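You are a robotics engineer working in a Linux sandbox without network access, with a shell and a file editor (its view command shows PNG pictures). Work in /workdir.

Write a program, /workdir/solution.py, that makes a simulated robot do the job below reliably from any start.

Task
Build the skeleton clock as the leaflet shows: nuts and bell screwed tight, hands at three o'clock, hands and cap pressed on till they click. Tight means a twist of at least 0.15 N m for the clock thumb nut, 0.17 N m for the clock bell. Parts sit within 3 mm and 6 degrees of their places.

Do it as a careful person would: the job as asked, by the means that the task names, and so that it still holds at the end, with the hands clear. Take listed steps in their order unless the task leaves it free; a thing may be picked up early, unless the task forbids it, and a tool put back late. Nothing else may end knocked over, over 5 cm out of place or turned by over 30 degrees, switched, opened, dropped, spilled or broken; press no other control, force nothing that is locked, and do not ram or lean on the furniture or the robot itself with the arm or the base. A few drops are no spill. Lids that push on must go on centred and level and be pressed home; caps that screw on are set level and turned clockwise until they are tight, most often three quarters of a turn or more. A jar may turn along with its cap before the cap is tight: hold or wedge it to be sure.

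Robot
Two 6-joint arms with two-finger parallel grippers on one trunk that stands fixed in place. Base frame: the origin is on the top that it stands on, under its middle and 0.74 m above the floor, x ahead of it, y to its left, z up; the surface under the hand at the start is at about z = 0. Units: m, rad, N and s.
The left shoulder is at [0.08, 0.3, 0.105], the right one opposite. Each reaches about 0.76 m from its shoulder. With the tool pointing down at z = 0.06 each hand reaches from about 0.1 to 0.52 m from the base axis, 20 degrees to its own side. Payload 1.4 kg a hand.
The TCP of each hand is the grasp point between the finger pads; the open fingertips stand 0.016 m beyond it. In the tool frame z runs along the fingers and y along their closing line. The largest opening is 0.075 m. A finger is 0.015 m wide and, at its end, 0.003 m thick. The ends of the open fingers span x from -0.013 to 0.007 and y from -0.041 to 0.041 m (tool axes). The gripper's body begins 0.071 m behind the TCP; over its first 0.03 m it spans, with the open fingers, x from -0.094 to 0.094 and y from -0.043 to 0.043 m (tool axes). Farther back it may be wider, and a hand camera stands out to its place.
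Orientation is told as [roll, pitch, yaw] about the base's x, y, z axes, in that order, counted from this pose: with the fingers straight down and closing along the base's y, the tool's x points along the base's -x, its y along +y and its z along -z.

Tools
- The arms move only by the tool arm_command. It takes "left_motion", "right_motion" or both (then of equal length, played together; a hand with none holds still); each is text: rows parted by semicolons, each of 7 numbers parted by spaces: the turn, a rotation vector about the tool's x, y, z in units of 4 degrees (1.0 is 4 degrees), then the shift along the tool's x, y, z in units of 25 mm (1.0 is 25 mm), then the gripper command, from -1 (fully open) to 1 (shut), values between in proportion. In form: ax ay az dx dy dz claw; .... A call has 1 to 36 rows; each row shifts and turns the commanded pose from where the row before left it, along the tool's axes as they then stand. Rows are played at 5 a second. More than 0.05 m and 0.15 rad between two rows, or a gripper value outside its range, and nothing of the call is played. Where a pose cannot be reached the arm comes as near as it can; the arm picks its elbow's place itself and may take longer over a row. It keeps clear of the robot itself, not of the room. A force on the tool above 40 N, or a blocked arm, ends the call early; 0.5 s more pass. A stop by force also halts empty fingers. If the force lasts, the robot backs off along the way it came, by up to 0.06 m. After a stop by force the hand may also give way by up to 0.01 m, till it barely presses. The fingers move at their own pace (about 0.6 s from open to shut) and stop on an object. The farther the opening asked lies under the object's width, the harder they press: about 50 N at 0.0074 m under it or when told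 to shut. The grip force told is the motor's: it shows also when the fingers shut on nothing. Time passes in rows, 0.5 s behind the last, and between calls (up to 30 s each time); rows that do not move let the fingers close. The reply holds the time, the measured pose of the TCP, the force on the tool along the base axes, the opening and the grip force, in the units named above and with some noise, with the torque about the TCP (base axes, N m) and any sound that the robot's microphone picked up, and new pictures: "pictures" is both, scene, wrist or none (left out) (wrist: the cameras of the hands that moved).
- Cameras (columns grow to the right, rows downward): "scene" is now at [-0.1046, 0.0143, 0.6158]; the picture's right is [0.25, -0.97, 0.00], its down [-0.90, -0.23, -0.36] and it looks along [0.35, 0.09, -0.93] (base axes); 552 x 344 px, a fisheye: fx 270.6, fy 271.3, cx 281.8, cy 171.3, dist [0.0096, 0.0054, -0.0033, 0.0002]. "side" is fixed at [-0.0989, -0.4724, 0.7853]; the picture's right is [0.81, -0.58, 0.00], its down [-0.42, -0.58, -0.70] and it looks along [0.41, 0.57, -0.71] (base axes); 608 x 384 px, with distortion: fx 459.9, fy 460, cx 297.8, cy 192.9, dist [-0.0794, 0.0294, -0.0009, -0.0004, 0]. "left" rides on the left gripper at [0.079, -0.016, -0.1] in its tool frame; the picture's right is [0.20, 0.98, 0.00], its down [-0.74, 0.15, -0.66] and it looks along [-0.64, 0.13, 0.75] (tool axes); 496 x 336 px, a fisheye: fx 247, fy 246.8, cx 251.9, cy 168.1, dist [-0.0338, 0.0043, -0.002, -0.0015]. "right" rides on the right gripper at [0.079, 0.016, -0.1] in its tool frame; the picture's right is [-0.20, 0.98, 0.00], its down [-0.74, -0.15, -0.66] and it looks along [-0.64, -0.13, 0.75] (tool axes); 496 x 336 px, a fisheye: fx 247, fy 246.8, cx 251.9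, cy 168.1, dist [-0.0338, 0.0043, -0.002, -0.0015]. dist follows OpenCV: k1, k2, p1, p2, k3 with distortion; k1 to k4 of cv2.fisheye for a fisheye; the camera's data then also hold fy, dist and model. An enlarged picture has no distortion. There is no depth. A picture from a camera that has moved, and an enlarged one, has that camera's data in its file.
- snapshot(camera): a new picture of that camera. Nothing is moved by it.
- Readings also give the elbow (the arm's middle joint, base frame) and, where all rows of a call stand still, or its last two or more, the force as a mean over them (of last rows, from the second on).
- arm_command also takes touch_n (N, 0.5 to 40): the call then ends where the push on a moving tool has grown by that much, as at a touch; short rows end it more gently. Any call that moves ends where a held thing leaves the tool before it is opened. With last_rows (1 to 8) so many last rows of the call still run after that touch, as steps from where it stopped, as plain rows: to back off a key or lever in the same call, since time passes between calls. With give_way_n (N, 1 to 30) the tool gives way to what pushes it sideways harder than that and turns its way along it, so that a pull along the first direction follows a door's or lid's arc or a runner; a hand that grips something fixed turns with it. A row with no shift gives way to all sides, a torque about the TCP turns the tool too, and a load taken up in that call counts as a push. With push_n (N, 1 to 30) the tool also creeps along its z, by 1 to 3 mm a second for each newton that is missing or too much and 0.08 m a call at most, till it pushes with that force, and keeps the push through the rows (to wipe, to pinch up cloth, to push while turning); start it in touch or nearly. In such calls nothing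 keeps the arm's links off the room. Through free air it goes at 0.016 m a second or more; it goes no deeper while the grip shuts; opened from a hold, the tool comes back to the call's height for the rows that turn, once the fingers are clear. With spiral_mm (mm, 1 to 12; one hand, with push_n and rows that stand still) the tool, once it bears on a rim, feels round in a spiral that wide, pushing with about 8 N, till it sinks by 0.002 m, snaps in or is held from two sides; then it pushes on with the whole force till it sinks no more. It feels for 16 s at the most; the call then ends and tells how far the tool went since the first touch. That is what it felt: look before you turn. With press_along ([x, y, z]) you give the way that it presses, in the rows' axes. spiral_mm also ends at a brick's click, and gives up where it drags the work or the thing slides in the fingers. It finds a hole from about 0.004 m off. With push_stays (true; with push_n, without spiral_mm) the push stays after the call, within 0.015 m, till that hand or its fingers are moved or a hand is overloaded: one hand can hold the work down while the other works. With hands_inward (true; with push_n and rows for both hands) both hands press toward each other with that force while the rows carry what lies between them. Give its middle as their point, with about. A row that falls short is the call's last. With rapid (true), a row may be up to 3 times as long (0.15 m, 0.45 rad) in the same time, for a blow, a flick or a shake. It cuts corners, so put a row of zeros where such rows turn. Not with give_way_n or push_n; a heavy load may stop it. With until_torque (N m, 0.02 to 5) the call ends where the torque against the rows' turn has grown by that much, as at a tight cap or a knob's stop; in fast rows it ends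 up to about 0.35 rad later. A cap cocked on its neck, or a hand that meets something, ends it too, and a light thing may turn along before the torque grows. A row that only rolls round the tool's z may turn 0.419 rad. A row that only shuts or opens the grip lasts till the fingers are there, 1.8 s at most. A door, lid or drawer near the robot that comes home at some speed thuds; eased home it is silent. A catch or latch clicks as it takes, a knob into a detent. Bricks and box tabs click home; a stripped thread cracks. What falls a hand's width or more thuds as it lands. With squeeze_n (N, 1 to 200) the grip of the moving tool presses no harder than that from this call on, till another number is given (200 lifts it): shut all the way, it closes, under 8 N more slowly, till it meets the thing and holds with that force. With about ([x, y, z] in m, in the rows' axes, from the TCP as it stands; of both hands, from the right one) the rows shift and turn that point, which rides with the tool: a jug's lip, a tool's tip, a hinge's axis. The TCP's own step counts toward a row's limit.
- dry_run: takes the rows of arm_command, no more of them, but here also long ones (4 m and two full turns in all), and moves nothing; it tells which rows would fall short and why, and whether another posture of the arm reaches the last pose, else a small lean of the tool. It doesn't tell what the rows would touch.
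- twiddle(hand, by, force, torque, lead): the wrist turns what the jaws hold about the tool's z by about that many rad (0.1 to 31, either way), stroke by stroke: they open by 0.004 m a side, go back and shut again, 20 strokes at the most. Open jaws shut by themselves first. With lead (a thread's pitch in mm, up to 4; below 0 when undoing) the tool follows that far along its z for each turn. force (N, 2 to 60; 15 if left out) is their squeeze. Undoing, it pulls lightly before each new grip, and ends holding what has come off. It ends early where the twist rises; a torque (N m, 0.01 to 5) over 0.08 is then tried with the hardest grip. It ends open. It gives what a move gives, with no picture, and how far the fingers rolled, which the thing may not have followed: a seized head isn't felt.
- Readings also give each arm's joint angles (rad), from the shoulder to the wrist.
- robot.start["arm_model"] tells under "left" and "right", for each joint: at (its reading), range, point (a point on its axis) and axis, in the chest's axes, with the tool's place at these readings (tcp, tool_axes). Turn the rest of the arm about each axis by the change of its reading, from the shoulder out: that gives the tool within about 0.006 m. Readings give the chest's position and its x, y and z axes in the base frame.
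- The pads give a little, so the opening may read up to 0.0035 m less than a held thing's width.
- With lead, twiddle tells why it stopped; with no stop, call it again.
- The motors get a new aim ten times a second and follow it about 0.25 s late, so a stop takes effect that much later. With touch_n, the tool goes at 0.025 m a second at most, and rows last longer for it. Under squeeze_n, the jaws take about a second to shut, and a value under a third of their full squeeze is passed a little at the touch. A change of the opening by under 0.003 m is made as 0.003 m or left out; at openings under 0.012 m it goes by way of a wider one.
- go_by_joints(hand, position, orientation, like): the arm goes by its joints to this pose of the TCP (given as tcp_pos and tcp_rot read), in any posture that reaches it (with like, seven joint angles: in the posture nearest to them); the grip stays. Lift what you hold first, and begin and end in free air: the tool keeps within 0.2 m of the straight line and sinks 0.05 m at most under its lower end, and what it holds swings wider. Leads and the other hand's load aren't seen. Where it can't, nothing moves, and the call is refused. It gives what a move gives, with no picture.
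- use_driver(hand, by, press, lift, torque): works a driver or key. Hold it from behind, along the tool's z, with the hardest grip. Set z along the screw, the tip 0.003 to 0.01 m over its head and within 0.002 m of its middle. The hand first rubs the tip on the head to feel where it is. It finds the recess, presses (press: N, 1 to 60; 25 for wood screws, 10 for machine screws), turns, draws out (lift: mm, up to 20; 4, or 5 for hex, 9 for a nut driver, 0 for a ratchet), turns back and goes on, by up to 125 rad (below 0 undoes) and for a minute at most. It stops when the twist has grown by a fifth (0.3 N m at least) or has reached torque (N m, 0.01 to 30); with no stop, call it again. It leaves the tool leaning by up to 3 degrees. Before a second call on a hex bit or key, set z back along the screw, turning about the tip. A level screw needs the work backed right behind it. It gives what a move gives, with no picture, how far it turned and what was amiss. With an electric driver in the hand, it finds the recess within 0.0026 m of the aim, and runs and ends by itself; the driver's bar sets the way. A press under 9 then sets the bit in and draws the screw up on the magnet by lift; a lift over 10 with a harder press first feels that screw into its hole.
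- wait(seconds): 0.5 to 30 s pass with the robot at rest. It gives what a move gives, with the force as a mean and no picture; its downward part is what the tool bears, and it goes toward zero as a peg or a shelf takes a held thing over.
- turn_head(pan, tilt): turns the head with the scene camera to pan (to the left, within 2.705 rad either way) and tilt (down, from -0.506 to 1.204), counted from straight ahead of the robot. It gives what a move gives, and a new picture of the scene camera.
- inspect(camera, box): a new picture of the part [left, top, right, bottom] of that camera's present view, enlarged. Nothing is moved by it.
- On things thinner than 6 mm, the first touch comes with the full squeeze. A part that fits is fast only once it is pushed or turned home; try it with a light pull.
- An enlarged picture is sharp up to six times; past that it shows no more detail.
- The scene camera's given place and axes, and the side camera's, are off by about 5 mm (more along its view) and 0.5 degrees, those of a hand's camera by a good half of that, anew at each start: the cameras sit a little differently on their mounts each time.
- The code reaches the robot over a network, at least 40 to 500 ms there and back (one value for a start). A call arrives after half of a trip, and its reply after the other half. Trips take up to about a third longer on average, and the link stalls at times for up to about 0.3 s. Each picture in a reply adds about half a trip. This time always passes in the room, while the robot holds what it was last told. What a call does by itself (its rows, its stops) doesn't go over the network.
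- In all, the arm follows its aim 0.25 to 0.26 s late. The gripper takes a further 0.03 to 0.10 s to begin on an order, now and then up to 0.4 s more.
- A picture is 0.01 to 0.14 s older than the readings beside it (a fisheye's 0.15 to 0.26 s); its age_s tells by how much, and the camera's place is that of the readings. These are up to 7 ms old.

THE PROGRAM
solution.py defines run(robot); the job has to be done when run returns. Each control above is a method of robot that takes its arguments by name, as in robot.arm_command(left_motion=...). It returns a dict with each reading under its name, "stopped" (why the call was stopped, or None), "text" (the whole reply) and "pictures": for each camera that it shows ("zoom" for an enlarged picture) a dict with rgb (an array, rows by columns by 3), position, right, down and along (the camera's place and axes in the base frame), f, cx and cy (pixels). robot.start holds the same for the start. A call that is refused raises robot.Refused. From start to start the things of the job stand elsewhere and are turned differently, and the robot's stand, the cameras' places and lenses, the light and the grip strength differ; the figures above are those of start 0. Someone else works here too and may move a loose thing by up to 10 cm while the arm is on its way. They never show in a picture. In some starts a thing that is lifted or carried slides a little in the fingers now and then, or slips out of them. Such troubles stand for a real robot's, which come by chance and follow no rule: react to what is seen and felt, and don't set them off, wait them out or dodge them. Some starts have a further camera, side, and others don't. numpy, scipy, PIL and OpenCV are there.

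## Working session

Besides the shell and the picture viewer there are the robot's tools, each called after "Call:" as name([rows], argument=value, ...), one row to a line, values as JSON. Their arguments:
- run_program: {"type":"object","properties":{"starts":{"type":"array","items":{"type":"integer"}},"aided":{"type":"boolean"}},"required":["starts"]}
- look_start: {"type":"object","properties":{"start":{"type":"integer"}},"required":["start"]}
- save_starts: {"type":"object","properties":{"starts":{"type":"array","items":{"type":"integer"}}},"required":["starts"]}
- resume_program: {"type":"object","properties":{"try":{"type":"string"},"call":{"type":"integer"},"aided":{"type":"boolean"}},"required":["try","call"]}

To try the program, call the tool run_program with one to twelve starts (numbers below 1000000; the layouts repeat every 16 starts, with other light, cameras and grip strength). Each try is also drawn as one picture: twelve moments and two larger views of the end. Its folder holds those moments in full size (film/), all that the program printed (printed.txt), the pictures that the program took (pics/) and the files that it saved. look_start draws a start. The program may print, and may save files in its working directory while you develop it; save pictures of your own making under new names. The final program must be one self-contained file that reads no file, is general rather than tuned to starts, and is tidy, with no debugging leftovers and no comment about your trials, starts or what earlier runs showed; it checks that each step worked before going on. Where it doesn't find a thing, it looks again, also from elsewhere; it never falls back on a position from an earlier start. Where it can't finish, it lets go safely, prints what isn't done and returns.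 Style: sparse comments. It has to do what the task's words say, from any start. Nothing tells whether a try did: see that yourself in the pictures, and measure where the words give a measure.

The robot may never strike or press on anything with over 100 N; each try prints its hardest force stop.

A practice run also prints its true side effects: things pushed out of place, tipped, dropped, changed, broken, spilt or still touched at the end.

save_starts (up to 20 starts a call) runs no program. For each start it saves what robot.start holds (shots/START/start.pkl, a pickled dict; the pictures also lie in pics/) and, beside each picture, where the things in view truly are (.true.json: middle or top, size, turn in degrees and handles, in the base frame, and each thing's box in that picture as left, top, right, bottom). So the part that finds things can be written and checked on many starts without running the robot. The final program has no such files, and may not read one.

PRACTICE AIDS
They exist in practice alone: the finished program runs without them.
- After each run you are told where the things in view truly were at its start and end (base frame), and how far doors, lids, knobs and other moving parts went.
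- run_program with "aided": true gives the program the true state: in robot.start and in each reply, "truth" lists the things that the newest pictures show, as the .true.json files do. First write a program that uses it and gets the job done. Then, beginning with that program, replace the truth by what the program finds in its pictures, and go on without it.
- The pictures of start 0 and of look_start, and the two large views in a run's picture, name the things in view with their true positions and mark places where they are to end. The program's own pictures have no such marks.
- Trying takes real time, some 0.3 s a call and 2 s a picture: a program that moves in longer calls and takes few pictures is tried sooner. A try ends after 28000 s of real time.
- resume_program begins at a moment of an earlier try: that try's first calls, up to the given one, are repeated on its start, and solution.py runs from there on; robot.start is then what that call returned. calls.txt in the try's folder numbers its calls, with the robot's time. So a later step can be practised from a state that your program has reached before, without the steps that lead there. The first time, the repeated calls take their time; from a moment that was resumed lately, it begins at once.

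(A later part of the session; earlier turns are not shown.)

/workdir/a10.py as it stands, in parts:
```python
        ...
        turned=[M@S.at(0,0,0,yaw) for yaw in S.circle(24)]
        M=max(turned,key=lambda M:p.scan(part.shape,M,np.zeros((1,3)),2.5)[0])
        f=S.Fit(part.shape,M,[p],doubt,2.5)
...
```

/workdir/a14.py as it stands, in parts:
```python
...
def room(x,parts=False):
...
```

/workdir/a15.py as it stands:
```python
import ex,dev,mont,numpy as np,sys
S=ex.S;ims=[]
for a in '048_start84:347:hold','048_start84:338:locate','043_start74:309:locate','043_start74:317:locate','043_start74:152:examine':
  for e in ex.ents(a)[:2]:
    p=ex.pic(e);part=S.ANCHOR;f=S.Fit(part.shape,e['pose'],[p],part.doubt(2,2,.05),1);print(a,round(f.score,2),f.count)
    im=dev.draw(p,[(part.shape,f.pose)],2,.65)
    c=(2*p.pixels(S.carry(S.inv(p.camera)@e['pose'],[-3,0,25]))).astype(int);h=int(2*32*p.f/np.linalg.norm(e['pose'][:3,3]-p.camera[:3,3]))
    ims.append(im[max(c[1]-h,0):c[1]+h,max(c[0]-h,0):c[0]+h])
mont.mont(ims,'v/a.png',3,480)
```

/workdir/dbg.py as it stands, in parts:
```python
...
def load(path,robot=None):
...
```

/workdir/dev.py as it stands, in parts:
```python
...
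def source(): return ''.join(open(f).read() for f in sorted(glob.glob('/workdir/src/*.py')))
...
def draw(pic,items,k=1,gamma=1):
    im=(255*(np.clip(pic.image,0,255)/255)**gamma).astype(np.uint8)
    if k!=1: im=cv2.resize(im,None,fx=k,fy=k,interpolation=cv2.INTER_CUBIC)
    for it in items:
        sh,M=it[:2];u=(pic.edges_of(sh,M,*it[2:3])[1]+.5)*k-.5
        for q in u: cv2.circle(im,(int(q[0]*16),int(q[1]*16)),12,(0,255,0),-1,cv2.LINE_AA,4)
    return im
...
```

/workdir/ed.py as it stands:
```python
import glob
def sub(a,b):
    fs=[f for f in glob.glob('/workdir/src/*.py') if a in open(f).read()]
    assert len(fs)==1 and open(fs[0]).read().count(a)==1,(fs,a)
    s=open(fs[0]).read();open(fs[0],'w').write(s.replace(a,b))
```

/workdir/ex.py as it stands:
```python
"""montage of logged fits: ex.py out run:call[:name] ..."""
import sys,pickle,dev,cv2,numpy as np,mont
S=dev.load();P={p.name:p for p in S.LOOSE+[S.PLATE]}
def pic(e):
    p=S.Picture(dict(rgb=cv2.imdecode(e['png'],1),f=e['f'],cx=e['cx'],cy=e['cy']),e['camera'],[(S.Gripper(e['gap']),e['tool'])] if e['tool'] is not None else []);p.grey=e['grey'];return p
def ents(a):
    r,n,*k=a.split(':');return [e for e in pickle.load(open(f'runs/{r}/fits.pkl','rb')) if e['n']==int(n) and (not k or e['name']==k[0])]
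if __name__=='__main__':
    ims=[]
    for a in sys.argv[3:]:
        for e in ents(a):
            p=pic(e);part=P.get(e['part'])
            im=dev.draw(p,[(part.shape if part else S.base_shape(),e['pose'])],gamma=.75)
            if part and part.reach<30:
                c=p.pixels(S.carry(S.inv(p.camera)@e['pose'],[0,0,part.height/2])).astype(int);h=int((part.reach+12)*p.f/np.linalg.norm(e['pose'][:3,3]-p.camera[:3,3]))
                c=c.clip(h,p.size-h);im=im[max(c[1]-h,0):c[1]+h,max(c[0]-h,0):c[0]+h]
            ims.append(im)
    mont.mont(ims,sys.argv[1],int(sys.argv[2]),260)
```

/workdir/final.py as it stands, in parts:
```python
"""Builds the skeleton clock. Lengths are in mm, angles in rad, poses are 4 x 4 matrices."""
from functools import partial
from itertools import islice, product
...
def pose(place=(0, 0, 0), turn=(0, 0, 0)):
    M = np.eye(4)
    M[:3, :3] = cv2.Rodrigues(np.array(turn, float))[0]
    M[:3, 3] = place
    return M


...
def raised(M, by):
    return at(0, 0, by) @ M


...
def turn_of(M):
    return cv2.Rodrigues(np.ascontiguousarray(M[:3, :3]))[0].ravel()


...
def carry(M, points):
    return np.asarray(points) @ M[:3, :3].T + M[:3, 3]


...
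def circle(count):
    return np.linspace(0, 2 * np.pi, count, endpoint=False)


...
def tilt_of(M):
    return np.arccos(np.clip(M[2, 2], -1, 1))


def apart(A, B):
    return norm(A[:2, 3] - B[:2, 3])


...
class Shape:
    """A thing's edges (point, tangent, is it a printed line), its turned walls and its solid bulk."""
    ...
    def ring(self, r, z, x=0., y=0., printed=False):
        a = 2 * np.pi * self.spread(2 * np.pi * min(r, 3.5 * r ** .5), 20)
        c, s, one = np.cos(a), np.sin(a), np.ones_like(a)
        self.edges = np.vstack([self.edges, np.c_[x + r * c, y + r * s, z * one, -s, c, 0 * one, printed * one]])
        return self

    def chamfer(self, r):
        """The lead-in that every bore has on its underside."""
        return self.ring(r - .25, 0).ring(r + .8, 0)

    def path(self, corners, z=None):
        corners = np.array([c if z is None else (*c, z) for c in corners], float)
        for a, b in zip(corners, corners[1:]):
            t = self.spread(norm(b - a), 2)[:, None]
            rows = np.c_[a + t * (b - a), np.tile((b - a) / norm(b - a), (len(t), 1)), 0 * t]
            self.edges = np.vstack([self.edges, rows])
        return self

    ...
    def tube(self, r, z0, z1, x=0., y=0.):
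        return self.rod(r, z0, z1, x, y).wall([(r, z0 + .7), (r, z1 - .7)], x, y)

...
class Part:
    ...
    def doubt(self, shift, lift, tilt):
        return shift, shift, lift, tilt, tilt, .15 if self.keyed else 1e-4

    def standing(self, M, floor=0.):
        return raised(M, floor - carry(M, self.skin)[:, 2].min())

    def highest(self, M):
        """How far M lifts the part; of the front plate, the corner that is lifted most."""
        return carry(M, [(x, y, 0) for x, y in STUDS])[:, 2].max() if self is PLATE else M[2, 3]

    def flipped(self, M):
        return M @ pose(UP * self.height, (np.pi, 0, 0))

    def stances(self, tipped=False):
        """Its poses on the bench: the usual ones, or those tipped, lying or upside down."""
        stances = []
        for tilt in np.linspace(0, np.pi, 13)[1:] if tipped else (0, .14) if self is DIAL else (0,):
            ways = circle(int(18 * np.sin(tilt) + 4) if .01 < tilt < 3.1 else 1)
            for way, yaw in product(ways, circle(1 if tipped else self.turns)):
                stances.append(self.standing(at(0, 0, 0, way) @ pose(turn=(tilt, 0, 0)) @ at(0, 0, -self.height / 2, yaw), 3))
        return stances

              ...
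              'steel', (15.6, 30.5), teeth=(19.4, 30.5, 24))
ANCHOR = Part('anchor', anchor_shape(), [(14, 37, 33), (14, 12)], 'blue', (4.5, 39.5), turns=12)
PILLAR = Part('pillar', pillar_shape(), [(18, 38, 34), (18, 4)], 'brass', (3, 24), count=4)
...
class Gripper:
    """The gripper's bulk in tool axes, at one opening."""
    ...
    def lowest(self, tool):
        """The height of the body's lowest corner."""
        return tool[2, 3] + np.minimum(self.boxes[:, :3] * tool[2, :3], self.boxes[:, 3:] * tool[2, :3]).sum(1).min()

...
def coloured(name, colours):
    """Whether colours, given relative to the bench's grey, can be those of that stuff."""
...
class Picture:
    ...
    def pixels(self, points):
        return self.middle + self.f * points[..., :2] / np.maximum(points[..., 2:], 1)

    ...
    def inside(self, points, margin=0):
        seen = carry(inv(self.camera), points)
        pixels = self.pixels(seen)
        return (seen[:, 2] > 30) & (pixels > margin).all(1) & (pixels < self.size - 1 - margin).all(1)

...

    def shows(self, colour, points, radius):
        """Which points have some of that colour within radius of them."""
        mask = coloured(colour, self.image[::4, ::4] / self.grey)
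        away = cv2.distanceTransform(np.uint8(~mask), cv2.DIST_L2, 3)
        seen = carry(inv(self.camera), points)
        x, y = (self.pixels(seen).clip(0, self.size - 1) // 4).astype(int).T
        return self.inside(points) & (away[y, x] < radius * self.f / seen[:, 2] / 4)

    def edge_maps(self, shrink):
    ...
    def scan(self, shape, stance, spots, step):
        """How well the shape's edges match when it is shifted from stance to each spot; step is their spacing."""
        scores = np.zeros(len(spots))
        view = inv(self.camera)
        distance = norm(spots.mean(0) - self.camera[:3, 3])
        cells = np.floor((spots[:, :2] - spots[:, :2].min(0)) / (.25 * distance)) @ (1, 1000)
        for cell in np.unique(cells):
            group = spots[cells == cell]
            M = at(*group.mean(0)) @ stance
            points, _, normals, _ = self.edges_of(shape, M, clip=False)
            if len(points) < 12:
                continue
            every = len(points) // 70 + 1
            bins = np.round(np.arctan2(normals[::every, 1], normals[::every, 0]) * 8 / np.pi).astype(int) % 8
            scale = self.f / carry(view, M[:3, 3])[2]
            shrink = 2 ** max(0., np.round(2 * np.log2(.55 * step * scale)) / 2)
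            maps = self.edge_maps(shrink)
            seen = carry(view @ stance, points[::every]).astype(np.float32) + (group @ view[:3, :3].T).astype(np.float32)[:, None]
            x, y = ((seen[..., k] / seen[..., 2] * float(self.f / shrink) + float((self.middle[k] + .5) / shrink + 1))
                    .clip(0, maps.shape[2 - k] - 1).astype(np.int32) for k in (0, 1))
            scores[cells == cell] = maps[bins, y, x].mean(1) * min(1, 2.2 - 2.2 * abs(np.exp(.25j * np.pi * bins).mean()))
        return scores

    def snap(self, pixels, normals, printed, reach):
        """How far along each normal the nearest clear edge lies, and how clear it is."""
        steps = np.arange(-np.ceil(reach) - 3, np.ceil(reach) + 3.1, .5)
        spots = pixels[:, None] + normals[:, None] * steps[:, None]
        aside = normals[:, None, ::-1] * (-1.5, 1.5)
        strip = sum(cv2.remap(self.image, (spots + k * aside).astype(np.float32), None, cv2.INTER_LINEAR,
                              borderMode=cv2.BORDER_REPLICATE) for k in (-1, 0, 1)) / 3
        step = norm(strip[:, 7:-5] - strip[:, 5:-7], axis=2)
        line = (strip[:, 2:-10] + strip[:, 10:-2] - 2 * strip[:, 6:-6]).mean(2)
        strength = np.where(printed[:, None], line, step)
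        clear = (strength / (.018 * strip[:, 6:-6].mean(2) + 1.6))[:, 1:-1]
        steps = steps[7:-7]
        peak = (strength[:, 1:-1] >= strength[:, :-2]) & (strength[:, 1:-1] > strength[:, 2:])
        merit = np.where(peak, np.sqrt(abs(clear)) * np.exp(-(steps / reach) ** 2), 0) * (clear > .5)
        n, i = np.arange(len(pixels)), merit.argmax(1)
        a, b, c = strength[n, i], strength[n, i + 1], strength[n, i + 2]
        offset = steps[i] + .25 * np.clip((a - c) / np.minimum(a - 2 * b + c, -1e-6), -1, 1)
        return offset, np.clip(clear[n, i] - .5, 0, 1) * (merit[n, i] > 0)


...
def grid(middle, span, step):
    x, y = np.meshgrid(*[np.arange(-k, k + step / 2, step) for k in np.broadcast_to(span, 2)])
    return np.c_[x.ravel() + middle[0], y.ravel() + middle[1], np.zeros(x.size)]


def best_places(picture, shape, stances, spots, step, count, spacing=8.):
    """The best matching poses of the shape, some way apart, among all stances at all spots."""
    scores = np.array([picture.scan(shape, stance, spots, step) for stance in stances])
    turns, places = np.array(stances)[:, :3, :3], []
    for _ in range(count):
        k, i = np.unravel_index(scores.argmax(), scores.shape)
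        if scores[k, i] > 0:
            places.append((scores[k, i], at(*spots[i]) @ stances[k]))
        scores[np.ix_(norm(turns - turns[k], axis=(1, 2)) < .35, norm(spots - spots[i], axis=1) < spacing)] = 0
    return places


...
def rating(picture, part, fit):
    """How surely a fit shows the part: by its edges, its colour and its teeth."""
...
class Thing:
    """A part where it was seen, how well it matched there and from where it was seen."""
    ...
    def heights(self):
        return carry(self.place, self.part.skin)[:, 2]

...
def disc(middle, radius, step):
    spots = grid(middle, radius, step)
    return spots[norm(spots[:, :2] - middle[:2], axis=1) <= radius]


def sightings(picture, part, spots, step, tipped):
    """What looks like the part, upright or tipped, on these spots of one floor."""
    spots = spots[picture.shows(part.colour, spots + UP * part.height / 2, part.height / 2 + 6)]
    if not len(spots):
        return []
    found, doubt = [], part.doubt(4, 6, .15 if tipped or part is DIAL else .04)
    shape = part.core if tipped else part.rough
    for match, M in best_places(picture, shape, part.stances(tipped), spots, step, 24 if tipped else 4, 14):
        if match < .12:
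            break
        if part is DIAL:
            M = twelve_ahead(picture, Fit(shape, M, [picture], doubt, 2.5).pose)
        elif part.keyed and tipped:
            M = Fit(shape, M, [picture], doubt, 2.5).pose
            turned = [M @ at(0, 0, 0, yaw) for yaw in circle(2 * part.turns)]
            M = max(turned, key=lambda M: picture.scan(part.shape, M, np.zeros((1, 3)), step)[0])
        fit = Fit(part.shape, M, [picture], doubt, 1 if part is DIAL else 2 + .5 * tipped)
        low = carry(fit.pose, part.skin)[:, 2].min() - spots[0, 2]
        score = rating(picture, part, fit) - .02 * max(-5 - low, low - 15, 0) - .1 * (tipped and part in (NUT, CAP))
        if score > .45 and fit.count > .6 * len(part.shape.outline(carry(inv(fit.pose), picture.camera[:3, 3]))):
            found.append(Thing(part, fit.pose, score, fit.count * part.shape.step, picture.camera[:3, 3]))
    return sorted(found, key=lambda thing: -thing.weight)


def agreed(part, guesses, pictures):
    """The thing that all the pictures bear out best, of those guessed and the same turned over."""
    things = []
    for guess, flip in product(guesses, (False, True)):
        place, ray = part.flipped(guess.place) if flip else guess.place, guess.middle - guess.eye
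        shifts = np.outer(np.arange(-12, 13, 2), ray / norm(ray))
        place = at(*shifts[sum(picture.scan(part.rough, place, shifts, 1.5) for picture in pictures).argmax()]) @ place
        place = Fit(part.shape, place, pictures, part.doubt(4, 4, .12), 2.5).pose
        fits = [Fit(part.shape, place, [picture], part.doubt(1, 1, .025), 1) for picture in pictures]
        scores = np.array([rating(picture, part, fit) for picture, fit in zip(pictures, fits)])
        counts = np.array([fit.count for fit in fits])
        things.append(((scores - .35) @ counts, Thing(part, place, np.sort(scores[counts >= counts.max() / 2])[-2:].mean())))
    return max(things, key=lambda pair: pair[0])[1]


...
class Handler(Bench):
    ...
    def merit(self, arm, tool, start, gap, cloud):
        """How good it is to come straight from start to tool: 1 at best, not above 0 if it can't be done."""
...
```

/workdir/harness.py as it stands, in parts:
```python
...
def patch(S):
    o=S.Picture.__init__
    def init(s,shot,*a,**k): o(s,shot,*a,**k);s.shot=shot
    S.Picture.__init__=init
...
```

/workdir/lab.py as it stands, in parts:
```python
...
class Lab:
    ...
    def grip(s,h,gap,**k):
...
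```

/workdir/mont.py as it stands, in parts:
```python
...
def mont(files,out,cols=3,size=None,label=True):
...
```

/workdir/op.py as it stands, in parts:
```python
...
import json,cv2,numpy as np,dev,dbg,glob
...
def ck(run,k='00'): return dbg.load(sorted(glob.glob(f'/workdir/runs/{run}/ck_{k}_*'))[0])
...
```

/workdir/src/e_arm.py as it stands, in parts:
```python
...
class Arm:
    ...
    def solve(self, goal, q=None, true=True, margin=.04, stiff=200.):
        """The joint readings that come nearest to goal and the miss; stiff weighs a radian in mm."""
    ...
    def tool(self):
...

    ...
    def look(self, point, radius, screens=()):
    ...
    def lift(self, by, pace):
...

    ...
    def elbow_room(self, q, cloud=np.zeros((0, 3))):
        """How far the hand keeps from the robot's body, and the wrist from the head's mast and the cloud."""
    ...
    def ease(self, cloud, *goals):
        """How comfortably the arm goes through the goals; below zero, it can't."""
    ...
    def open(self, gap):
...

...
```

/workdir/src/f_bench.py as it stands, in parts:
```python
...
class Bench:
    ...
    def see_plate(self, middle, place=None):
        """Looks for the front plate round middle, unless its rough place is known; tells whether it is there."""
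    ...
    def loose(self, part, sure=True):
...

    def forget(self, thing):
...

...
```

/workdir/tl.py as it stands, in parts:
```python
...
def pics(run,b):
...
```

View /workdir/v/a.png

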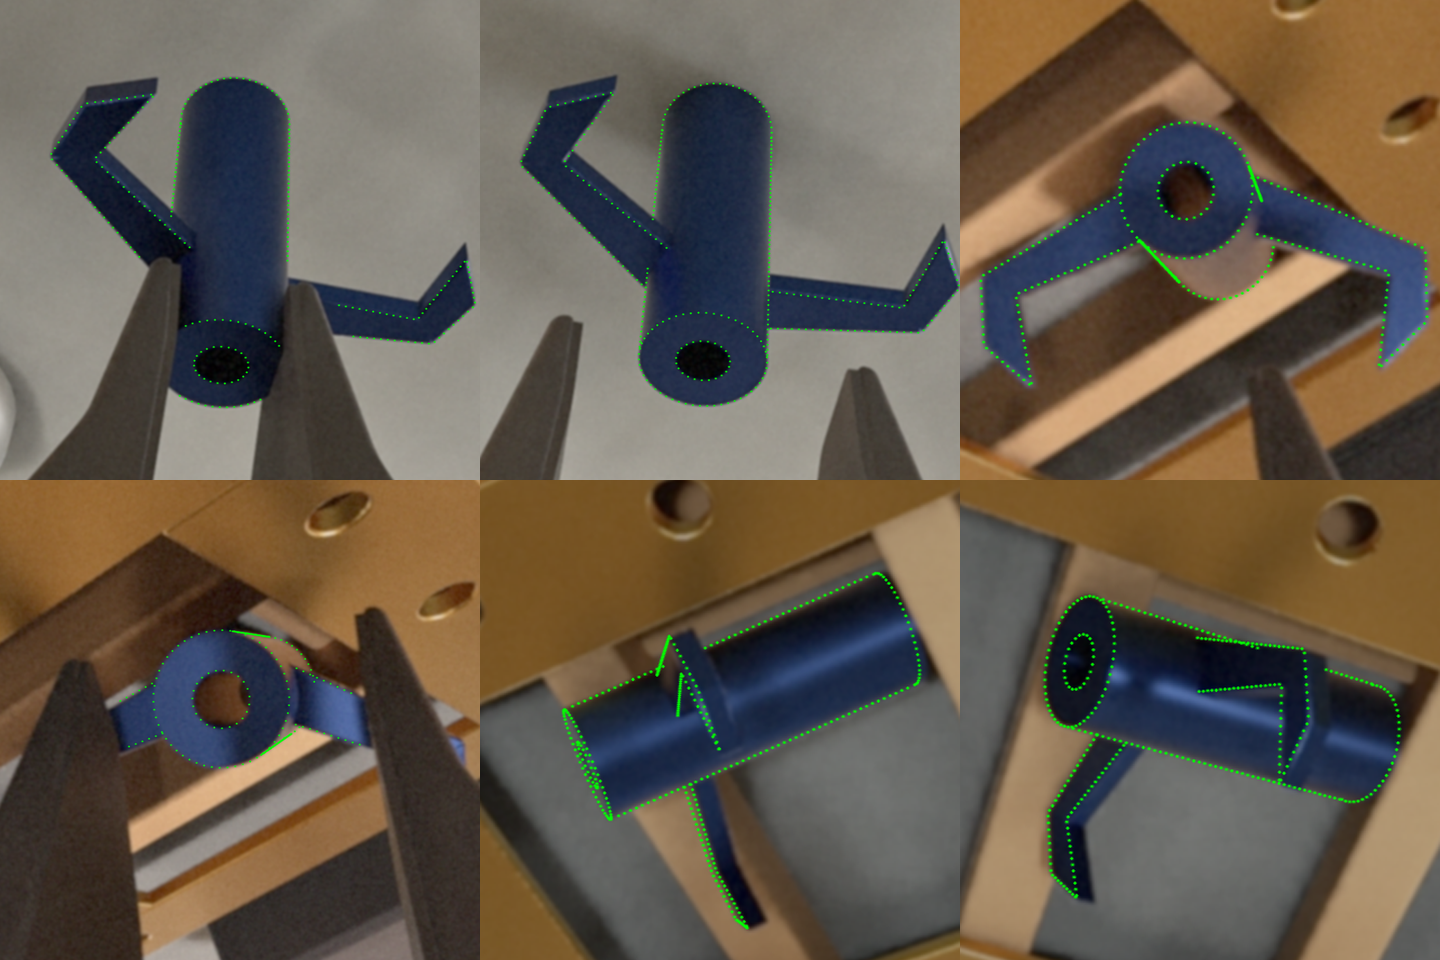

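```bash
cd /workdir && export OMP_NUM_THREADS=1 OPENBLAS_NUM_THREADS=1 && cp -r src src_048 && cat > p2.py <<'E'
from ed import sub
sub("""        s.path([(x, k * y) for x, y in ((3, 6.6), (-6.1, 25), (-13.9, 25), (-18.8, 19.6), (-8.3, 21), (-3.2, 6.3))], 30.4)
        for x, y in ((-1.5, 9), (-3.2, 13.5), (-5, 18), (-7, 22.5), (-11, 23), (-15, 21.5)):
            s.rod(2.5, 27.5, 30.3, x, k * y)
""","""        for z in 27.8, 30.4:
            s.path([(x, k * y) for x, y in ((3, 6.6), (-6.1, 25), (-13.9, 25), (-18.8, 19.6), (-8.3, 21), (-3.2, 6.3))], z)
        for x, y, r in np.vstack([np.linspace((-.8, 8, 2.7), (-7.1, 22.8, 1.8), 7), np.linspace((-9.5, 23, 2), (-15.5, 21.7, 1.5), 4)]):
            s.rod(r, 27.8, 30.4, x, k * y)
""")
sub("""            turned = [M @ at(0, 0, 0, yaw) for yaw in circle(2 * part.turns)]""",
"""            turned = [way @ at(0, 0, 0, yaw) for way, yaw in product((M, part.flipped(M)), circle(2 * part.turns))]""")
# self-collision
sub("""    HAND = np.array([(-81, -66, -108, 15, 61, -35), (-78, -37, -250, -7, 30, -90), (63, -34, -131, 98, -6, -107)])""",
"""    HAND = np.array([(-87, -58, -99, 3, 57, -46), (-78, -37, -250, -11, 27, -90), (58, -27, -133, 89, -16, -114), (-26, -20, -35, 0, 20, -2)])""")
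sub("""        rods = ((60 * UP, (-130, 0, 480), 24), (20 * UP, 21 * UP, 49), (foot, foot + 60 * UP, 49),
                (points[1] - 25 * axes[1], points[1] + 25 * axes[1], 37), (points[1], points[2], 39))""",
"""        rods = ((60 * UP, (-130, 0, 480), 36), (34 * UP, 35 * UP, 62), (foot, foot + 60 * UP, 47), (foot + (0, -79, 36), foot + (0, 79, 36), 47),
                (points[1] - 25 * axes[1], points[1] + 25 * axes[1], 39), (points[1], points[2], 53))""")
sub("""        \"\"\"Whether the robot would follow these joint readings; near its own body or the other arm, it is asked.\"\"\"
        if min(map(self.elbow_room, path)) > 25 and max(abs(q[0]) for q in path) < 1.3:
            return True
""","""        \"\"\"Whether the robot says that it would follow these joint readings.\"\"\"
""")
sub("""        return 'every row is in reach' in self.robot.dry_run(**{f'{self.side}_motion': rows})['text']""",
"""        try:
            return 'every row is in reach' in self.robot.dry_run(**{f'{self.side}_motion': rows})['text']
        except self.robot.Refused:
            return False""")
sub("""                if self.room(goal, arm.gap, cloud) > 20 and arm.ease(cloud, goal) > .2 and arm.elbow_room(arm.solve(goal)[0], cloud) > 12:
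""","""                q = arm.solve(goal)[0]
                if q[0] < 1.75 and self.room(goal, arm.gap, cloud) > 20 and arm.ease(cloud, goal) > .2 and arm.elbow_room(q, cloud) > 12:
""")
# barred grips stay barred for the whole step
sub("""        if -tool[2, 2] < .45 or Gripper(gap).lowest(tool) < 4 or abs(heading) > 2.3:
            return -1.
""","""        barred = any(apart(bar, tool) < 25 and norm(turn_of(inv(bar) @ tool)) < .4 for bar in self.barred)
        if barred or -tool[2, 2] < .45 or Gripper(gap).lowest(tool) < 4 or abs(heading) > 2.3:
            return -1.
""")
sub("""                barred = any(apart(bar, tool) < 25 and norm(turn_of(inv(bar) @ tool)) < .4 for bar in self.barred)
                grip.merit = 0 if barred else self.merit(""","""                grip.merit = self.merit(""")
sub("""        self.barred, self.cramped = (), 0
        arm.lift(30, 12)""","""        self.barred, self.cramped = self.barred[:-1], 0
        arm.lift(30, 12)""")
sub("""        rest, placed, fast, tries = raised(seat, travel), False, not travel, 0
""","""        rest, placed, fast, tries, self.barred = raised(seat, travel), False, not travel, 0, ()
""")
# hold depth and entry
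sub("""        picture = picture or arm.look(carry(guess, UP * part.height / 2), part.reach + 10)
""","""        slide = 0 if picture else .5
        picture = picture or arm.look(carry(guess, UP * part.height / 2), part.reach + 10)
""")
sub("""            slide = .5 + norm(np.cross(back, ray)) / norm(ray)""","""            slide += norm(np.cross(back, ray)) / norm(ray)""")
sub("""            if part.highest(off) < max(rise - 3.5, 1.8) and norm(off[:2, 3]) < 2:""","""            if part.highest(off) < max(rise - 3.5 - 2 * free, 1.8) and norm(off[:2, 3]) < 2:""")
# plate
sub("""        if not fit or fit.score < .5:
            return False
        place = level""","""        if not fit or fit.score < .58:
            return False
        place = level""")
sub("""        if part is PLATE:
            return self.see_plate(thing.middle) and self.loose(PLATE)[0]""","""        if part is PLATE:
            self.forget(thing)
            return self.see_plate(thing.middle) and self.loose(PLATE)[0]""")
E
python p2.py && python a15.py && sed -i 's/M=max(turned/turned+=[part.flipped(x) for x in turned];M=max(turned/' a10.py && python a10.py && python - <<'E'
import dev
L=dev.source().split('\n');print(L[540])
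E
grep -h "_plate " runs/04[3-8]_*/out.txt | awk '{split($3,a,"/"); if($3!~/^[0-9]/) split($4,a,"/"); printf "%s ", a[1]}' | tr ' ' '\n' | sort -n | uniq -c | tr '\n' ' '
```

```text
048_start84:347:hold 0.81 328
048_start84:338:locate 0.71 422
043_start74:309:locate 0.66 422
043_start74:317:locate 0.79 254
043_start74:152:examine 0.55 403
043_start74:152:examine 0.66 407
797 793
403 scan 0.41 core 0.65 full 0.52 rating 0.43 337 0.2 low 28.0 91.0 [88. 31. 29.]
403 scan 0.44 core 0.69 full 0.51 rating 0.40 334 0.14 low 28.0 92.0 [88. 31. 29.]
403 scan 0.41 core 0.53 full 0.49 rating 0.45 331 0.26 low 21.0 65.0 [107.  24.  14.]
403 scan 0.35 core 0.60 full 0.48 rating 0.16 327 0.18 low 17.0 133.0 [112. -15.  19.]
797 790
407 scan 0.35 core 0.63 full 0.57 rating 0.57 339 0.43 low 23.0 45.0 [105.  22.  18.]
407 scan 0.36 core 0.57 full 0.53 rating 0.21 315 0.25 low 29.0 49.0 [110.  46.  23.]
407 scan 0.39 core 0.62 full 0.52 rating 0.20 432 0.23 low 32.0 60.0 [109.  35.  23.]
407 scan 0.37 core 0.58 full 0.49 rating 0.20 388 0.26 low 27.0 60.0 [109.   9.  23.]
797 793
409 scan 0.40 core 0.46 full 0.50 rating 0.50 313 0.45 low 19.0 62.0 [111.  22.  13.]
409 scan 0.33 core 0.51 full 0.50 rating 0.48 431 0.32 low 35.0 83.0 [107.  23.  20.]
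409 scan 0.38 core 0.59 full 0.48 rating 0.47 365 0.31 low 26.0 49.0 [107.  23.  20.]
409 scan 0.36 core 0.54 full 0.45 rating 0.45 373 0.3 low 27.0 47.0 [106.  24.  22.]
            seen = carry(view @ stance, points[::every]).astype(np.float32) + (group @ view[:3, :3].T).astype(np.float32)[:, None]
      1 0.09       6 0.10      19 0.11      15 0.12      23 0.13      23 0.14      37 0.15      31 0.16      31 0.17      13 0.18       6 0.19       3 0.20       1 0.21       1 0.23       1 0.28       4 0.29       1 0.31       1 0.32       2 0.33       1 0.34       4 0.36       3 0.37       6 0.38       2 0.39       7 0.40       9 0.41      11 0.42       4 0.43       1 0.45       1 0.52       1 0.74       1 0.76       1 0.78       1 0.80       1 0.82       1 0.83       3 0.84       1 0.85       1 0.86       1 0.88       2 0.89       2 0.90       1 0.91       1 0.94 
```

```bash
cd /workdir && export OMP_NUM_THREADS=1 OPENBLAS_NUM_THREADS=1 && cat > a16.py <<'E'
import ex,dev,mont,numpy as np,sys,pickle,glob
S=ex.S;es=[]
for r in '048_start84','043_start74','048_start85','048_start97','047_start80','047_start82':
    es+=[e for e in pickle.load(open(f'runs/{r}/fits.pkl','rb')) if e['part']=='anchor' and e['score']>.55][:9]
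ps=[ex.pic(e) for e in es];print(len(es))
def shape(zs,rods):
    s=S.Shape(.8).ring(2.95,42).ring(7,42).chamfer(2.95).ring(7,0).tube(7,0,42)
    for k in 1,-1:
        for z in zs: s.path([(x,k*y) for x,y in ((3,6.6),(-6.1,25),(-13.9,25),(-18.8,19.6),(-8.3,21),(-3.2,6.3))],z)
        for x,y,r in np.vstack([np.linspace((-.8,8,2.7),(-7.1,22.8,1.8),7),np.linspace((-9.5,23,2),(-15.5,21.7,1.5),4)]): s.rod(r*rods,zs[0] if len(zs)>1 else 27.5,zs[-1],x,k*y)
    return s
for zs,rods in ((30.4,),1),((28,30.4),1),((27.5,30.4),1),((27,30.4),1),((27.5,30.4),1.25),((27.5,30.6),1.25),((27.5,30.2),1.25):
    s=shape(zs,rods);fs=[S.Fit(s,e['pose'],[p],S.ANCHOR.doubt(2,2,.05),1) for e,p in zip(es,ps)]
    print(zs,rods,np.mean([f.score for f in fs]).round(3),np.mean([f.count for f in fs]).round(),np.mean([f.score*f.count for f in fs]).round())
E
python a16.py
```

```text
52
(30.4,) 1 0.781 299.0 232.0
(28, 30.4) 1 0.701 385.0 268.0
(27.5, 30.4) 1 0.761 382.0 290.0
(27, 30.4) 1 0.726 380.0 275.0
(27.5, 30.4) 1.25 0.774 324.0 249.0
(27.5, 30.6) 1.25 0.743 323.0 238.0
(27.5, 30.2) 1.25 0.769 324.0 248.0
```

```bash
cd /workdir && export OMP_NUM_THREADS=1 OPENBLAS_NUM_THREADS=1 && cat > p3.py <<'E'
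from ed import sub
sub("for z in 27.8, 30.4:","for z in 27.45, 30.4:")
sub("s.rod(r, 27.8, 30.4, x, k * y)","s.rod(r, 27.45, 30.4, x, k * y)")
sub("'blue', (4.5, 39.5), turns=12)","'blue', (4.5, 24), turns=12)")
sub("""    def shows(self, colour, points, radius):
        \"\"\"Which points have some of that colour within radius of them.\"\"\"
        mask = coloured(colour, self.image[::4, ::4] / self.grey)
        away = cv2.distanceTransform(np.uint8(~mask), cv2.DIST_L2, 3)
        seen = carry(inv(self.camera), points)
        x, y = (self.pixels(seen).clip(0, self.size - 1) // 4).astype(int).T
        return self.inside(points) & (away[y, x] < radius * self.f / seen[:, 2] / 4)
""","""    def shows(self, colour, points, radius):
        \"\"\"Which points have some of that colour within radius of them.\"\"\"
        if colour not in self.maps:
            self.maps[colour] = cv2.distanceTransform(np.uint8(~coloured(colour, self.image[::4, ::4] / self.grey)), cv2.DIST_L2, 3)
        seen = carry(inv(self.camera), points)
        x, y = (self.pixels(seen).clip(0, self.size - 1) // 4).astype(int).T
        return self.maps[colour][y, x] < radius * self.f / seen[:, 2] / 4
""")
sub("""def best_places(picture, shape, stances, spots, step, count, spacing=8.):
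    \"\"\"The best matching poses of the shape, some way apart, among all stances at all spots.\"\"\"
    scores = np.array([picture.scan(shape, stance, spots, step) for stance in stances])
""","""def best_places(picture, shape, stances, spots, step, count, spacing=8., part=None):
    \"\"\"The best matching poses of the shape, some way apart, among all stances at all spots; a part's colour counts too.\"\"\"
    scores = np.array([picture.scan(shape, stance, spots, step) for stance in stances])
    for row, stance in zip(scores, stances if part else ()):
        good = row > .1
        patches = spots[good, None] + carry(stance, part.patch[::len(part.patch) // 5])
        row[good] *= .5 + .5 * picture.shows(part.colour, patches.reshape(-1, 3), 1.5).reshape(patches.shape[:2]).mean(1)
""")
sub("""    spots = spots[picture.shows(part.colour, spots + UP * part.height / 2, part.height / 2 + 6)]
""","""    middles = spots + UP * part.height / 2
    spots = spots[picture.inside(middles) & picture.shows(part.colour, middles, part.height / 2 + 6)]
""")
sub("24 if tipped else 4, 14):","24 if tipped else 4, 14, part):")
sub("""                stances.append(self.standing(at(0, 0, 0, way) @ pose(turn=(tilt, 0, 0)) @ at(0, 0, -self.height / 2, yaw), 3))""",
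"""                stances.append(self.standing(at(0, 0, 0, way) @ pose(turn=(tilt, 0, 0)) @ at(0, 0, -self.height / 2, yaw + 1.4 * tipped), 3))""")
E
python p3.py; cat > a10.py <<'E'
import op,numpy as np,dev,mont,time
S=op.S;run='048_start84';b=op.ck(run,'04');part=S.ANCHOR
true=b.base[:3,3]+(117,20,10);ims=[]
for n in 403,407,409:
    p=op.pic(b,b.left,run,n,22)
    spots=S.disc(b.base[:3,3]+(95,0,0),90,2.5)+25*S.UP
    ss=S.sightings(p,part,spots,2.5,True)
    for s in ss[:3]: print(n,round(s.score,2),'low',s.heights.min().round(),np.degrees(S.tilt_of(s.place)).round(),(s.middle-b.base[:3,3]).round())
    c=p.pixels(S.carry(S.inv(p.camera),true)).astype(int)
    ims.append(dev.draw(p,[(part.shape,s.place) for s in ss[:1]],4,.6)[4*c[1]-220:4*c[1]+220,4*c[0]-220:4*c[0]+220])
mont.mont(ims,'v/a.png',3,440)
E
time python a10.py
```

```text
403 0.74 low 23.0 93.0 [114.  21.   7.]
403 0.54 low 18.0 53.0 [109.  22.  12.]
403 0.48 low 28.0 41.0 [100.  23.  24.]
407 0.56 low 30.0 104.0 [106.  21.  16.]
407 0.54 low 21.0 135.0 [105.  23.  17.]
407 0.52 low 24.0 138.0 [103.  23.  20.]
409 0.79 low 23.0 94.0 [115.  20.   6.]
409 0.5 low 34.0 93.0 [109.  23.  17.]
409 0.5 low 33.0 94.0 [109.  23.  18.]
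real	0m9.415s
user	0m9.330s
sys	0m0.084s
```

```bash
cd /workdir && export OMP_NUM_THREADS=1 OPENBLAS_NUM_THREADS=1 && cat > a17.py <<'E'
"""replay logged examines: python a17.py out.pkl"""
import ex,numpy as np,sys,pickle,glob,copy,itertools,os
S=ex.S
def agreed2(part,guesses,pictures):
    things=[]
    for guess,flip in itertools.product(guesses,(False,True)):
        place,ray=part.flipped(guess.place) if flip else guess.place,guess.middle-guess.eye
        shifts=np.outer(np.arange(-12,13,2),ray/S.norm(ray))
        place=S.at(*shifts[sum(p.scan(part.rough,place,shifts,2) for p in pictures).argmax()])@place
        views=[]
        for p in pictures:
            shifts=S.grid((0,0),4.5,1.5)@p.camera[:3,:3].T
            v=copy.copy(p);v.camera=S.at(*-shifts[(p.scan(part.rough,place,shifts,1.5)-.02*S.norm(shifts,axis=1)).argmax()])@p.camera;views.append(v)
        place=S.Fit(part.shape,place,views,part.doubt(4,4,.12),2.5).pose
        fits=[S.Fit(part.shape,place,[p],part.doubt(1,1,.025),1) for p in views]
        scores=np.array([S.rating(p,part,f) for p,f in zip(views,fits)]);counts=np.array([f.count for f in fits])
        things.append(((scores-.35)@counts,S.Thing(part,place,np.sort(scores[counts>=counts.max()/2])[-2:].mean())))
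    return max(things,key=lambda pair:pair[0])[1]
def one(a):
    run,es=a;pics=[ex.pic(e) for e in es];part=ex.P[es[0]['part']]
    thing=S.Thing(part,es[0]['guess'],eye=pics[0].camera[:3,3])
    spots=S.disc(thing.middle,20,1.5)+max(thing.heights.min()-4,0)*S.UP
    gs=[thing]+[s for p in pics[:2] for t in (False,True) for s in S.sightings(p,part,spots,1.5,t)[:3]]
    a,c=S.agreed(part,gs,pics),agreed2(part,gs,pics)
    return run,es[0]['n'],part.name,es[0]['score'],a.score,c.score,np.degrees(S.tilt_of(a.place)),np.degrees(S.tilt_of(c.place)),S.norm(a.middle-c.middle)
if __name__=='__main__':
    jobs=[]
    for f in sorted(glob.glob('runs/04[4-8]_*/fits.pkl')):
        es=[e for e in pickle.load(open(f,'rb')) if e['name']=='examine'];k=0
        for n,g in itertools.groupby(es,lambda e:e['n']):
            g=list(g);k+=1
            if .35<g[0]['score']<.7 or k%9==0: jobs.append((f.split('/')[1],g))
    print(len(jobs),flush=True)
    from multiprocessing import Pool
    r=Pool(2).map(one,jobs,1);pickle.dump(r,open('a17.pkl','wb'))
    for x in sorted(r,key=lambda x:x[3]): print('%s:%d %s log %.2f old %.2f new %.2f tilt %.0f %.0f d %.0f'%x)
E
time timeout 570 python a17.py | cut -c5-
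```

```text
start85:1736 cap log -0.10 old -0.19 new -0.19 tilt 27 27 d 0
start85:1535 cap log 0.10 old 0.16 new 0.11 tilt 41 40 d 1
start84:718 anchor log 0.12 old 0.12 new 0.12 tilt 61 63 d 3
start76:207 pillar log 0.27 old 0.28 new 0.27 tilt 30 30 d 2
start99:1911 dial log 0.33 old 0.31 new 0.42 tilt 139 137 d 8
start85:1270 cap log 0.35 old 0.26 new 0.36 tilt 66 110 d 1
start99:2002 dial log 0.35 old 0.21 new -0.07 tilt 107 73 d 2
start78:186 cap log 0.36 old 0.31 new 0.36 tilt 2 2 d 2
start99:1824 dial log 0.36 old 0.37 new 0.37 tilt 72 72 d 0
start99:1996 dial log 0.37 old 0.36 new 0.37 tilt 123 57 d 15
start76:158 pillar log 0.37 old 0.35 new 0.31 tilt 2 3 d 2
start99:1832 dial log 0.37 old 0.37 new 0.38 tilt 114 137 d 24
start76:194 cap log 0.38 old 0.38 new 0.39 tilt 11 10 d 0
start85:1528 cap log 0.38 old 0.35 new 0.35 tilt 83 83 d 0
start85:1580 cap log 0.38 old 0.36 new 0.37 tilt 107 65 d 2
start76:612 pillar log 0.38 old 0.34 new 0.31 tilt 179 3 d 9
start85:1748 cap log 0.39 old 0.37 new 0.38 tilt 92 90 d 2
start99:221 pillar log 0.40 old 0.41 new 0.44 tilt 8 1 d 4
start85:1460 cap log 0.41 old 0.48 new 0.56 tilt 15 97 d 3
start85:1414 cap log 0.41 old 0.41 new 0.37 tilt 78 35 d 5
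start78:1437 bell log 0.45 old 0.65 new 0.65 tilt 125 125 d 3
start99:1808 dial log 0.46 old 0.47 new 0.41 tilt 162 17 d 8
start78:1316 bell log 0.46 old 0.64 new 0.64 tilt 125 125 d 0
start85:1661 cap log 0.46 old 0.70 new 0.69 tilt 90 92 d 2
start85:872 dial log 0.47 old 0.23 new 0.25 tilt 136 135 d 1
start85:1282 cap log 0.50 old 0.51 new 0.72 tilt 19 91 d 9
start85:1367 cap log 0.50 old 0.46 new 0.80 tilt 89 88 d 2
start99:1838 dial log 0.52 old 0.40 new 0.40 tilt 88 88 d 0
start99:1871 dial log 0.53 old 0.52 new 0.56 tilt 178 177 d 2
start99:1862 dial log 0.58 old 0.44 new 0.59 tilt 180 176 d 2
start97:324 copper wheel log 0.59 old 0.61 new 0.87 tilt 179 178 d 0
start99:1947 dial log 0.60 old 0.57 new 0.80 tilt 177 177 d 17
start78:1204 bell log 0.62 old 0.63 new 0.63 tilt 1 1 d 0
start99:1956 dial log 0.62 old 0.65 new 0.81 tilt 174 177 d 13
start82:399 copper wheel log 0.63 old 0.65 new 0.90 tilt 142 147 d 6
start80:843 thumb nut log 0.68 old 0.68 new 0.68 tilt 179 179 d 0
start82:1315 thumb nut log 0.68 old 0.63 new 0.68 tilt 179 179 d 2
start82:1517 thumb nut log 0.69 old 0.69 new 0.70 tilt 177 179 d 3
start82:1756 bell log 0.76 old 0.76 new 0.76 tilt 124 124 d 0
start82:1203 thumb nut log 0.80 old 0.80 new 0.80 tilt 2 2 d 0
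start99:229 thumb nut log 0.81 old 0.81 new 0.86 tilt 5 0 d 1
start78:641 thumb nut log 0.84 old 0.85 new 0.90 tilt 3 1 d 3
start80:812 thumb nut log 0.84 old 0.84 new 0.84 tilt 2 2 d 0
start99:895 pillar log 0.85 old 0.85 new 0.85 tilt 91 91 d 0
start99:1558 thumb nut log 0.87 old 0.88 new 0.88 tilt 1 1 d 0
start97:808 thumb nut log 0.90 old 0.89 new 0.89 tilt 3 2 d 1
start80:1311 dial log 0.95 old 0.95 new 0.95 tilt 7 7 d 0
start77:187 barrel log 1.05 old 1.05 new 1.05 tilt 1 1 d 0
start77:207 barrel log 1.05 old 1.05 new 1.05 tilt 1 1 d 0
real	1m37.597s
user	3m8.463s
sys	0m1.067s
```

```bash
cd /workdir && export OMP_NUM_THREADS=1 OPENBLAS_NUM_THREADS=1 && cat > p4.py <<'E'
from ed import sub
sub("""        place = at(*shifts[sum(picture.scan(part.rough, place, shifts, 1.5) for picture in pictures).argmax()]) @ place
        place = Fit(part.shape, place, pictures, part.doubt(4, 4, .12), 2.5).pose
        fits = [Fit(part.shape, place, [picture], part.doubt(1, 1, .025), 1) for picture in pictures]
        scores = np.array([rating(picture, part, fit) for picture, fit in zip(pictures, fits)])
""","""        place = at(*shifts[sum(picture.scan(part.rough, place, shifts, 2) for picture in pictures).argmax()]) @ place
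        views = [picture.registered(part.rough, place) for picture in pictures]
        place = Fit(part.shape, place, views, part.doubt(4, 4, .12), 2.5).pose
        fits = [Fit(part.shape, place, [view], part.doubt(1, 1, .025), 1) for view in views]
        scores = np.array([rating(view, part, fit) for view, fit in zip(views, fits)])
""")
sub("""    def snap(self, pixels,""","""    def registered(self, shape, place):
        \"\"\"A copy whose camera is shifted, by no more than its pose is in doubt, so that the shape shows at place.\"\"\"
        view, shifts = copy(self), grid((0, 0), 4.5, 1.5) @ self.camera[:3, :3].T
        view.camera = at(*-shifts[(self.scan(shape, place, shifts, 1.5) - .02 * norm(shifts, axis=1)).argmax()]) @ self.camera
        return view

    def snap(self, pixels,""")
sub("from functools import partial","from copy import copy\nfrom functools import partial")
sub("(seen[..., k] / seen[..., 2] * float","(seen[..., k] / seen[..., 2].clip(1) * float")
E
python p4.py;  awk '/checkpoint 15/{f=1} f' runs/048_start99/out.txt | grep -v "miss \[\|_base\|_hold\|shut tip" | cut -c1-170 | uniq | head -70; sed -n 535,545p <(python -c "import dev;print(dev.source())") | cut -c1-140
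```

```text
== checkpoint 15 1702 t=3249 cpu=930
plan dial [ 432. -256.   15.] 0.88 tilt 10 merit 0.0
   bare [130.   5.   0.] 2453 0.004
pick right dial [ 432. -256.   15.] tilt 10 waist 0 lean 0.40 merit 0.94
   1710_locate dial 0.84/495 [1.2 2.0 -2.3 0.7 -1.3 1.3] tilt9
   1713_locate dial 0.89/480 [-0.4 0.3 -0.3 -0.0 -0.0 0.1] tilt9
   1718_locate dial 0.87/458 [1.2 -0.1 0.1 0.0 0.1 -0.2] tilt9
put [128.   5.   3.] tilt 11 lean 0.38 merit 0.68
   1727 set down tip [132.3 1.9 17.1] lag [0.0 0.0 0.0] F [0.4 0.6 0.8] M [-0.04 0.04 0.04] gap 19.8 stopped in row 3 (right hand): the force
   TRUE 1728 l clock face [127  -3   9] tilt 1 yaw -99.0
   1740_examine dial 0.93/0 [3.3 -2.7 -1.1 -1.2 -10.8 0.5] tilt1
plan dial [130.   0.  12.] 0.93 tilt 1 merit 0.77
pick left dial [130.   0.  12.] tilt 1 waist 0 lean 0.18 merit 0.99
   1744_locate dial 0.92/460 [0.4 -0.2 -0.6 0.3 -0.3 0.5] tilt0
   1748_locate dial 0.92/448 [-1.4 -0.6 0.5 -0.1 0.0 -0.3] tilt1
   1754_locate dial 0.92/439 [-0.2 -0.3 -0.5 0.0 0.1 -0.1] tilt1
   TRUE 1756 front plate [282 -15  24] tilt 7 yaw -135.0
   TRUE 1759 front plate [280 -20  17] tilt 10 yaw -136.0
   1769 entered 7.8 tip [296.4 133.7 111.0] lag [-2.4 -0.9 2.4] F [-0.9 -0.7 1.6] M [0.07 0.03 0.06] gap 19.4 
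   1775 entered 7.7 tip [294.9 132.2 76.7] lag [-1.7 0.5 -0.3] F [6.1 -3.0 0.9] M [0.01 0.07 -0.02] gap 19.4 
   TRUE 1778 l clock face [295 130  64] tilt 8 yaw -90.0
   1781_seated dial 0.18/459 [-0.4 0.3 0.7 0.3 -0.9 0.4] tilt1
   1784_seated dial 0.29/488 [0.9 0.7 -0.0 1.9 -1.0 0.6] tilt2
   1787_seated dial 0.27/486 [0.2 -0.7 1.2 -0.4 -0.7 0.0] tilt1
   1790_seated dial 0.28/482 [-0.7 0.6 -1.0 -3.7 -0.7 -179.8] tilt3
   1808_examine dial 0.46/0 [0.4 -0.2 2.1 -0.0 -2.0 3.4] tilt164
   1824_examine dial 0.36/0 [19.7 0.3 -12.6 -14.7 -53.1 41.6] tilt130
   1832_examine dial 0.37/0 [-13.1 13.0 -0.5 -38.4 63.0 -32.0] tilt116
   1838_examine dial 0.52/0 [-18.3 0.6 5.3 -0.6 8.0 16.6] tilt95
   1844_examine dial 0.15/0 [-1.2 8.7 -1.8 -1.9 1.7 -5.6] tilt117
Searching for the dial.
   1862_examine dial 0.58/0 [-1.3 8.3 -12.0 3.1 -4.5 -28.7] tilt174
plan dial [ 2.  5. 42.] 0.58 tilt 174 merit 0.0
   1871_examine dial 0.53/0 [0.0 1.1 -3.0 -5.4 4.9 -165.9] tilt178
Trying again: there is no way to take the dial.
   1875_seated dial 0.31/485 [0.7 0.6 0.4 1.6 4.1 -179.3] tilt3
   1878_seated dial 0.27/485 [0.6 -0.3 0.6 -0.8 -0.7 -0.2] tilt1
   1881_seated dial 0.28/481 [-0.6 0.3 -0.8 -5.0 1.7 -179.0] tilt3
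   1911_examine dial 0.33/0 [0.9 -8.9 -13.7 -16.5 32.5 -50.0] tilt135
   1920_examine dial 0.03/0 [3.5 12.1 16.0 -178.7 2.2 0.3] tilt92
   1929_examine dial 0.11/0 [-5.3 -9.1 3.8 0.5 -0.2 -0.2] tilt93
Searching for the dial.
   1947_examine dial 0.60/0 [-5.9 2.6 15.3 0.0 4.4 -0.6] tilt176
plan dial [4. 2. 0.] 0.6 tilt 176 merit 0.0
   1956_examine dial 0.62/0 [1.3 -0.9 -1.3 1.6 3.0 0.5] tilt174
Trying again: there is no way to take the dial.
   1960_seated dial 0.28/489 [0.5 0.8 0.6 1.7 -1.4 0.2] tilt2
   1963_seated dial 0.29/487 [0.4 -0.4 0.7 -0.9 -0.6 -0.3] tilt1
   1966_seated dial 0.32/485 [-0.9 0.9 -1.0 -0.7 1.5 -0.2] tilt2
   1996_examine dial 0.37/0 [18.7 -1.4 -9.8 0.6 -40.6 -166.6] tilt123
   2002_examine dial 0.35/0 [-0.7 20.3 3.5 79.5 -31.8 -108.4] tilt134
Traceback (most recent call last):
  File "solution.py", line 12, in main
    if not b.fit(*steps[i]): print('NOT FAST')
           ~~~~~^^^^^^^^^^^
  File "S", line 2054, in fit
  File "S", line 1369, in seek
  File "S", line 1361, in search
  File "S", line 1350, in confirm
  File "S", line 1350, in <genexpr>
  File "S", line 1332, in examine
  File "S", line 1331, in <genexpr>
  File "S", line 1173, in goes
  File "/workdir/dbg.py", line 47, in go2
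    try: return go(self,arm,goal,load,**k)
                ~~^^^^^^^^^^^^^^^^^^^^^^^^
  File "S", line 1166, in go
  File "S", line 930, in follow
  File "/workdir/dbg.py", line 50, in send2
    if R.n>limit: raise RuntimeError('call limit')
```

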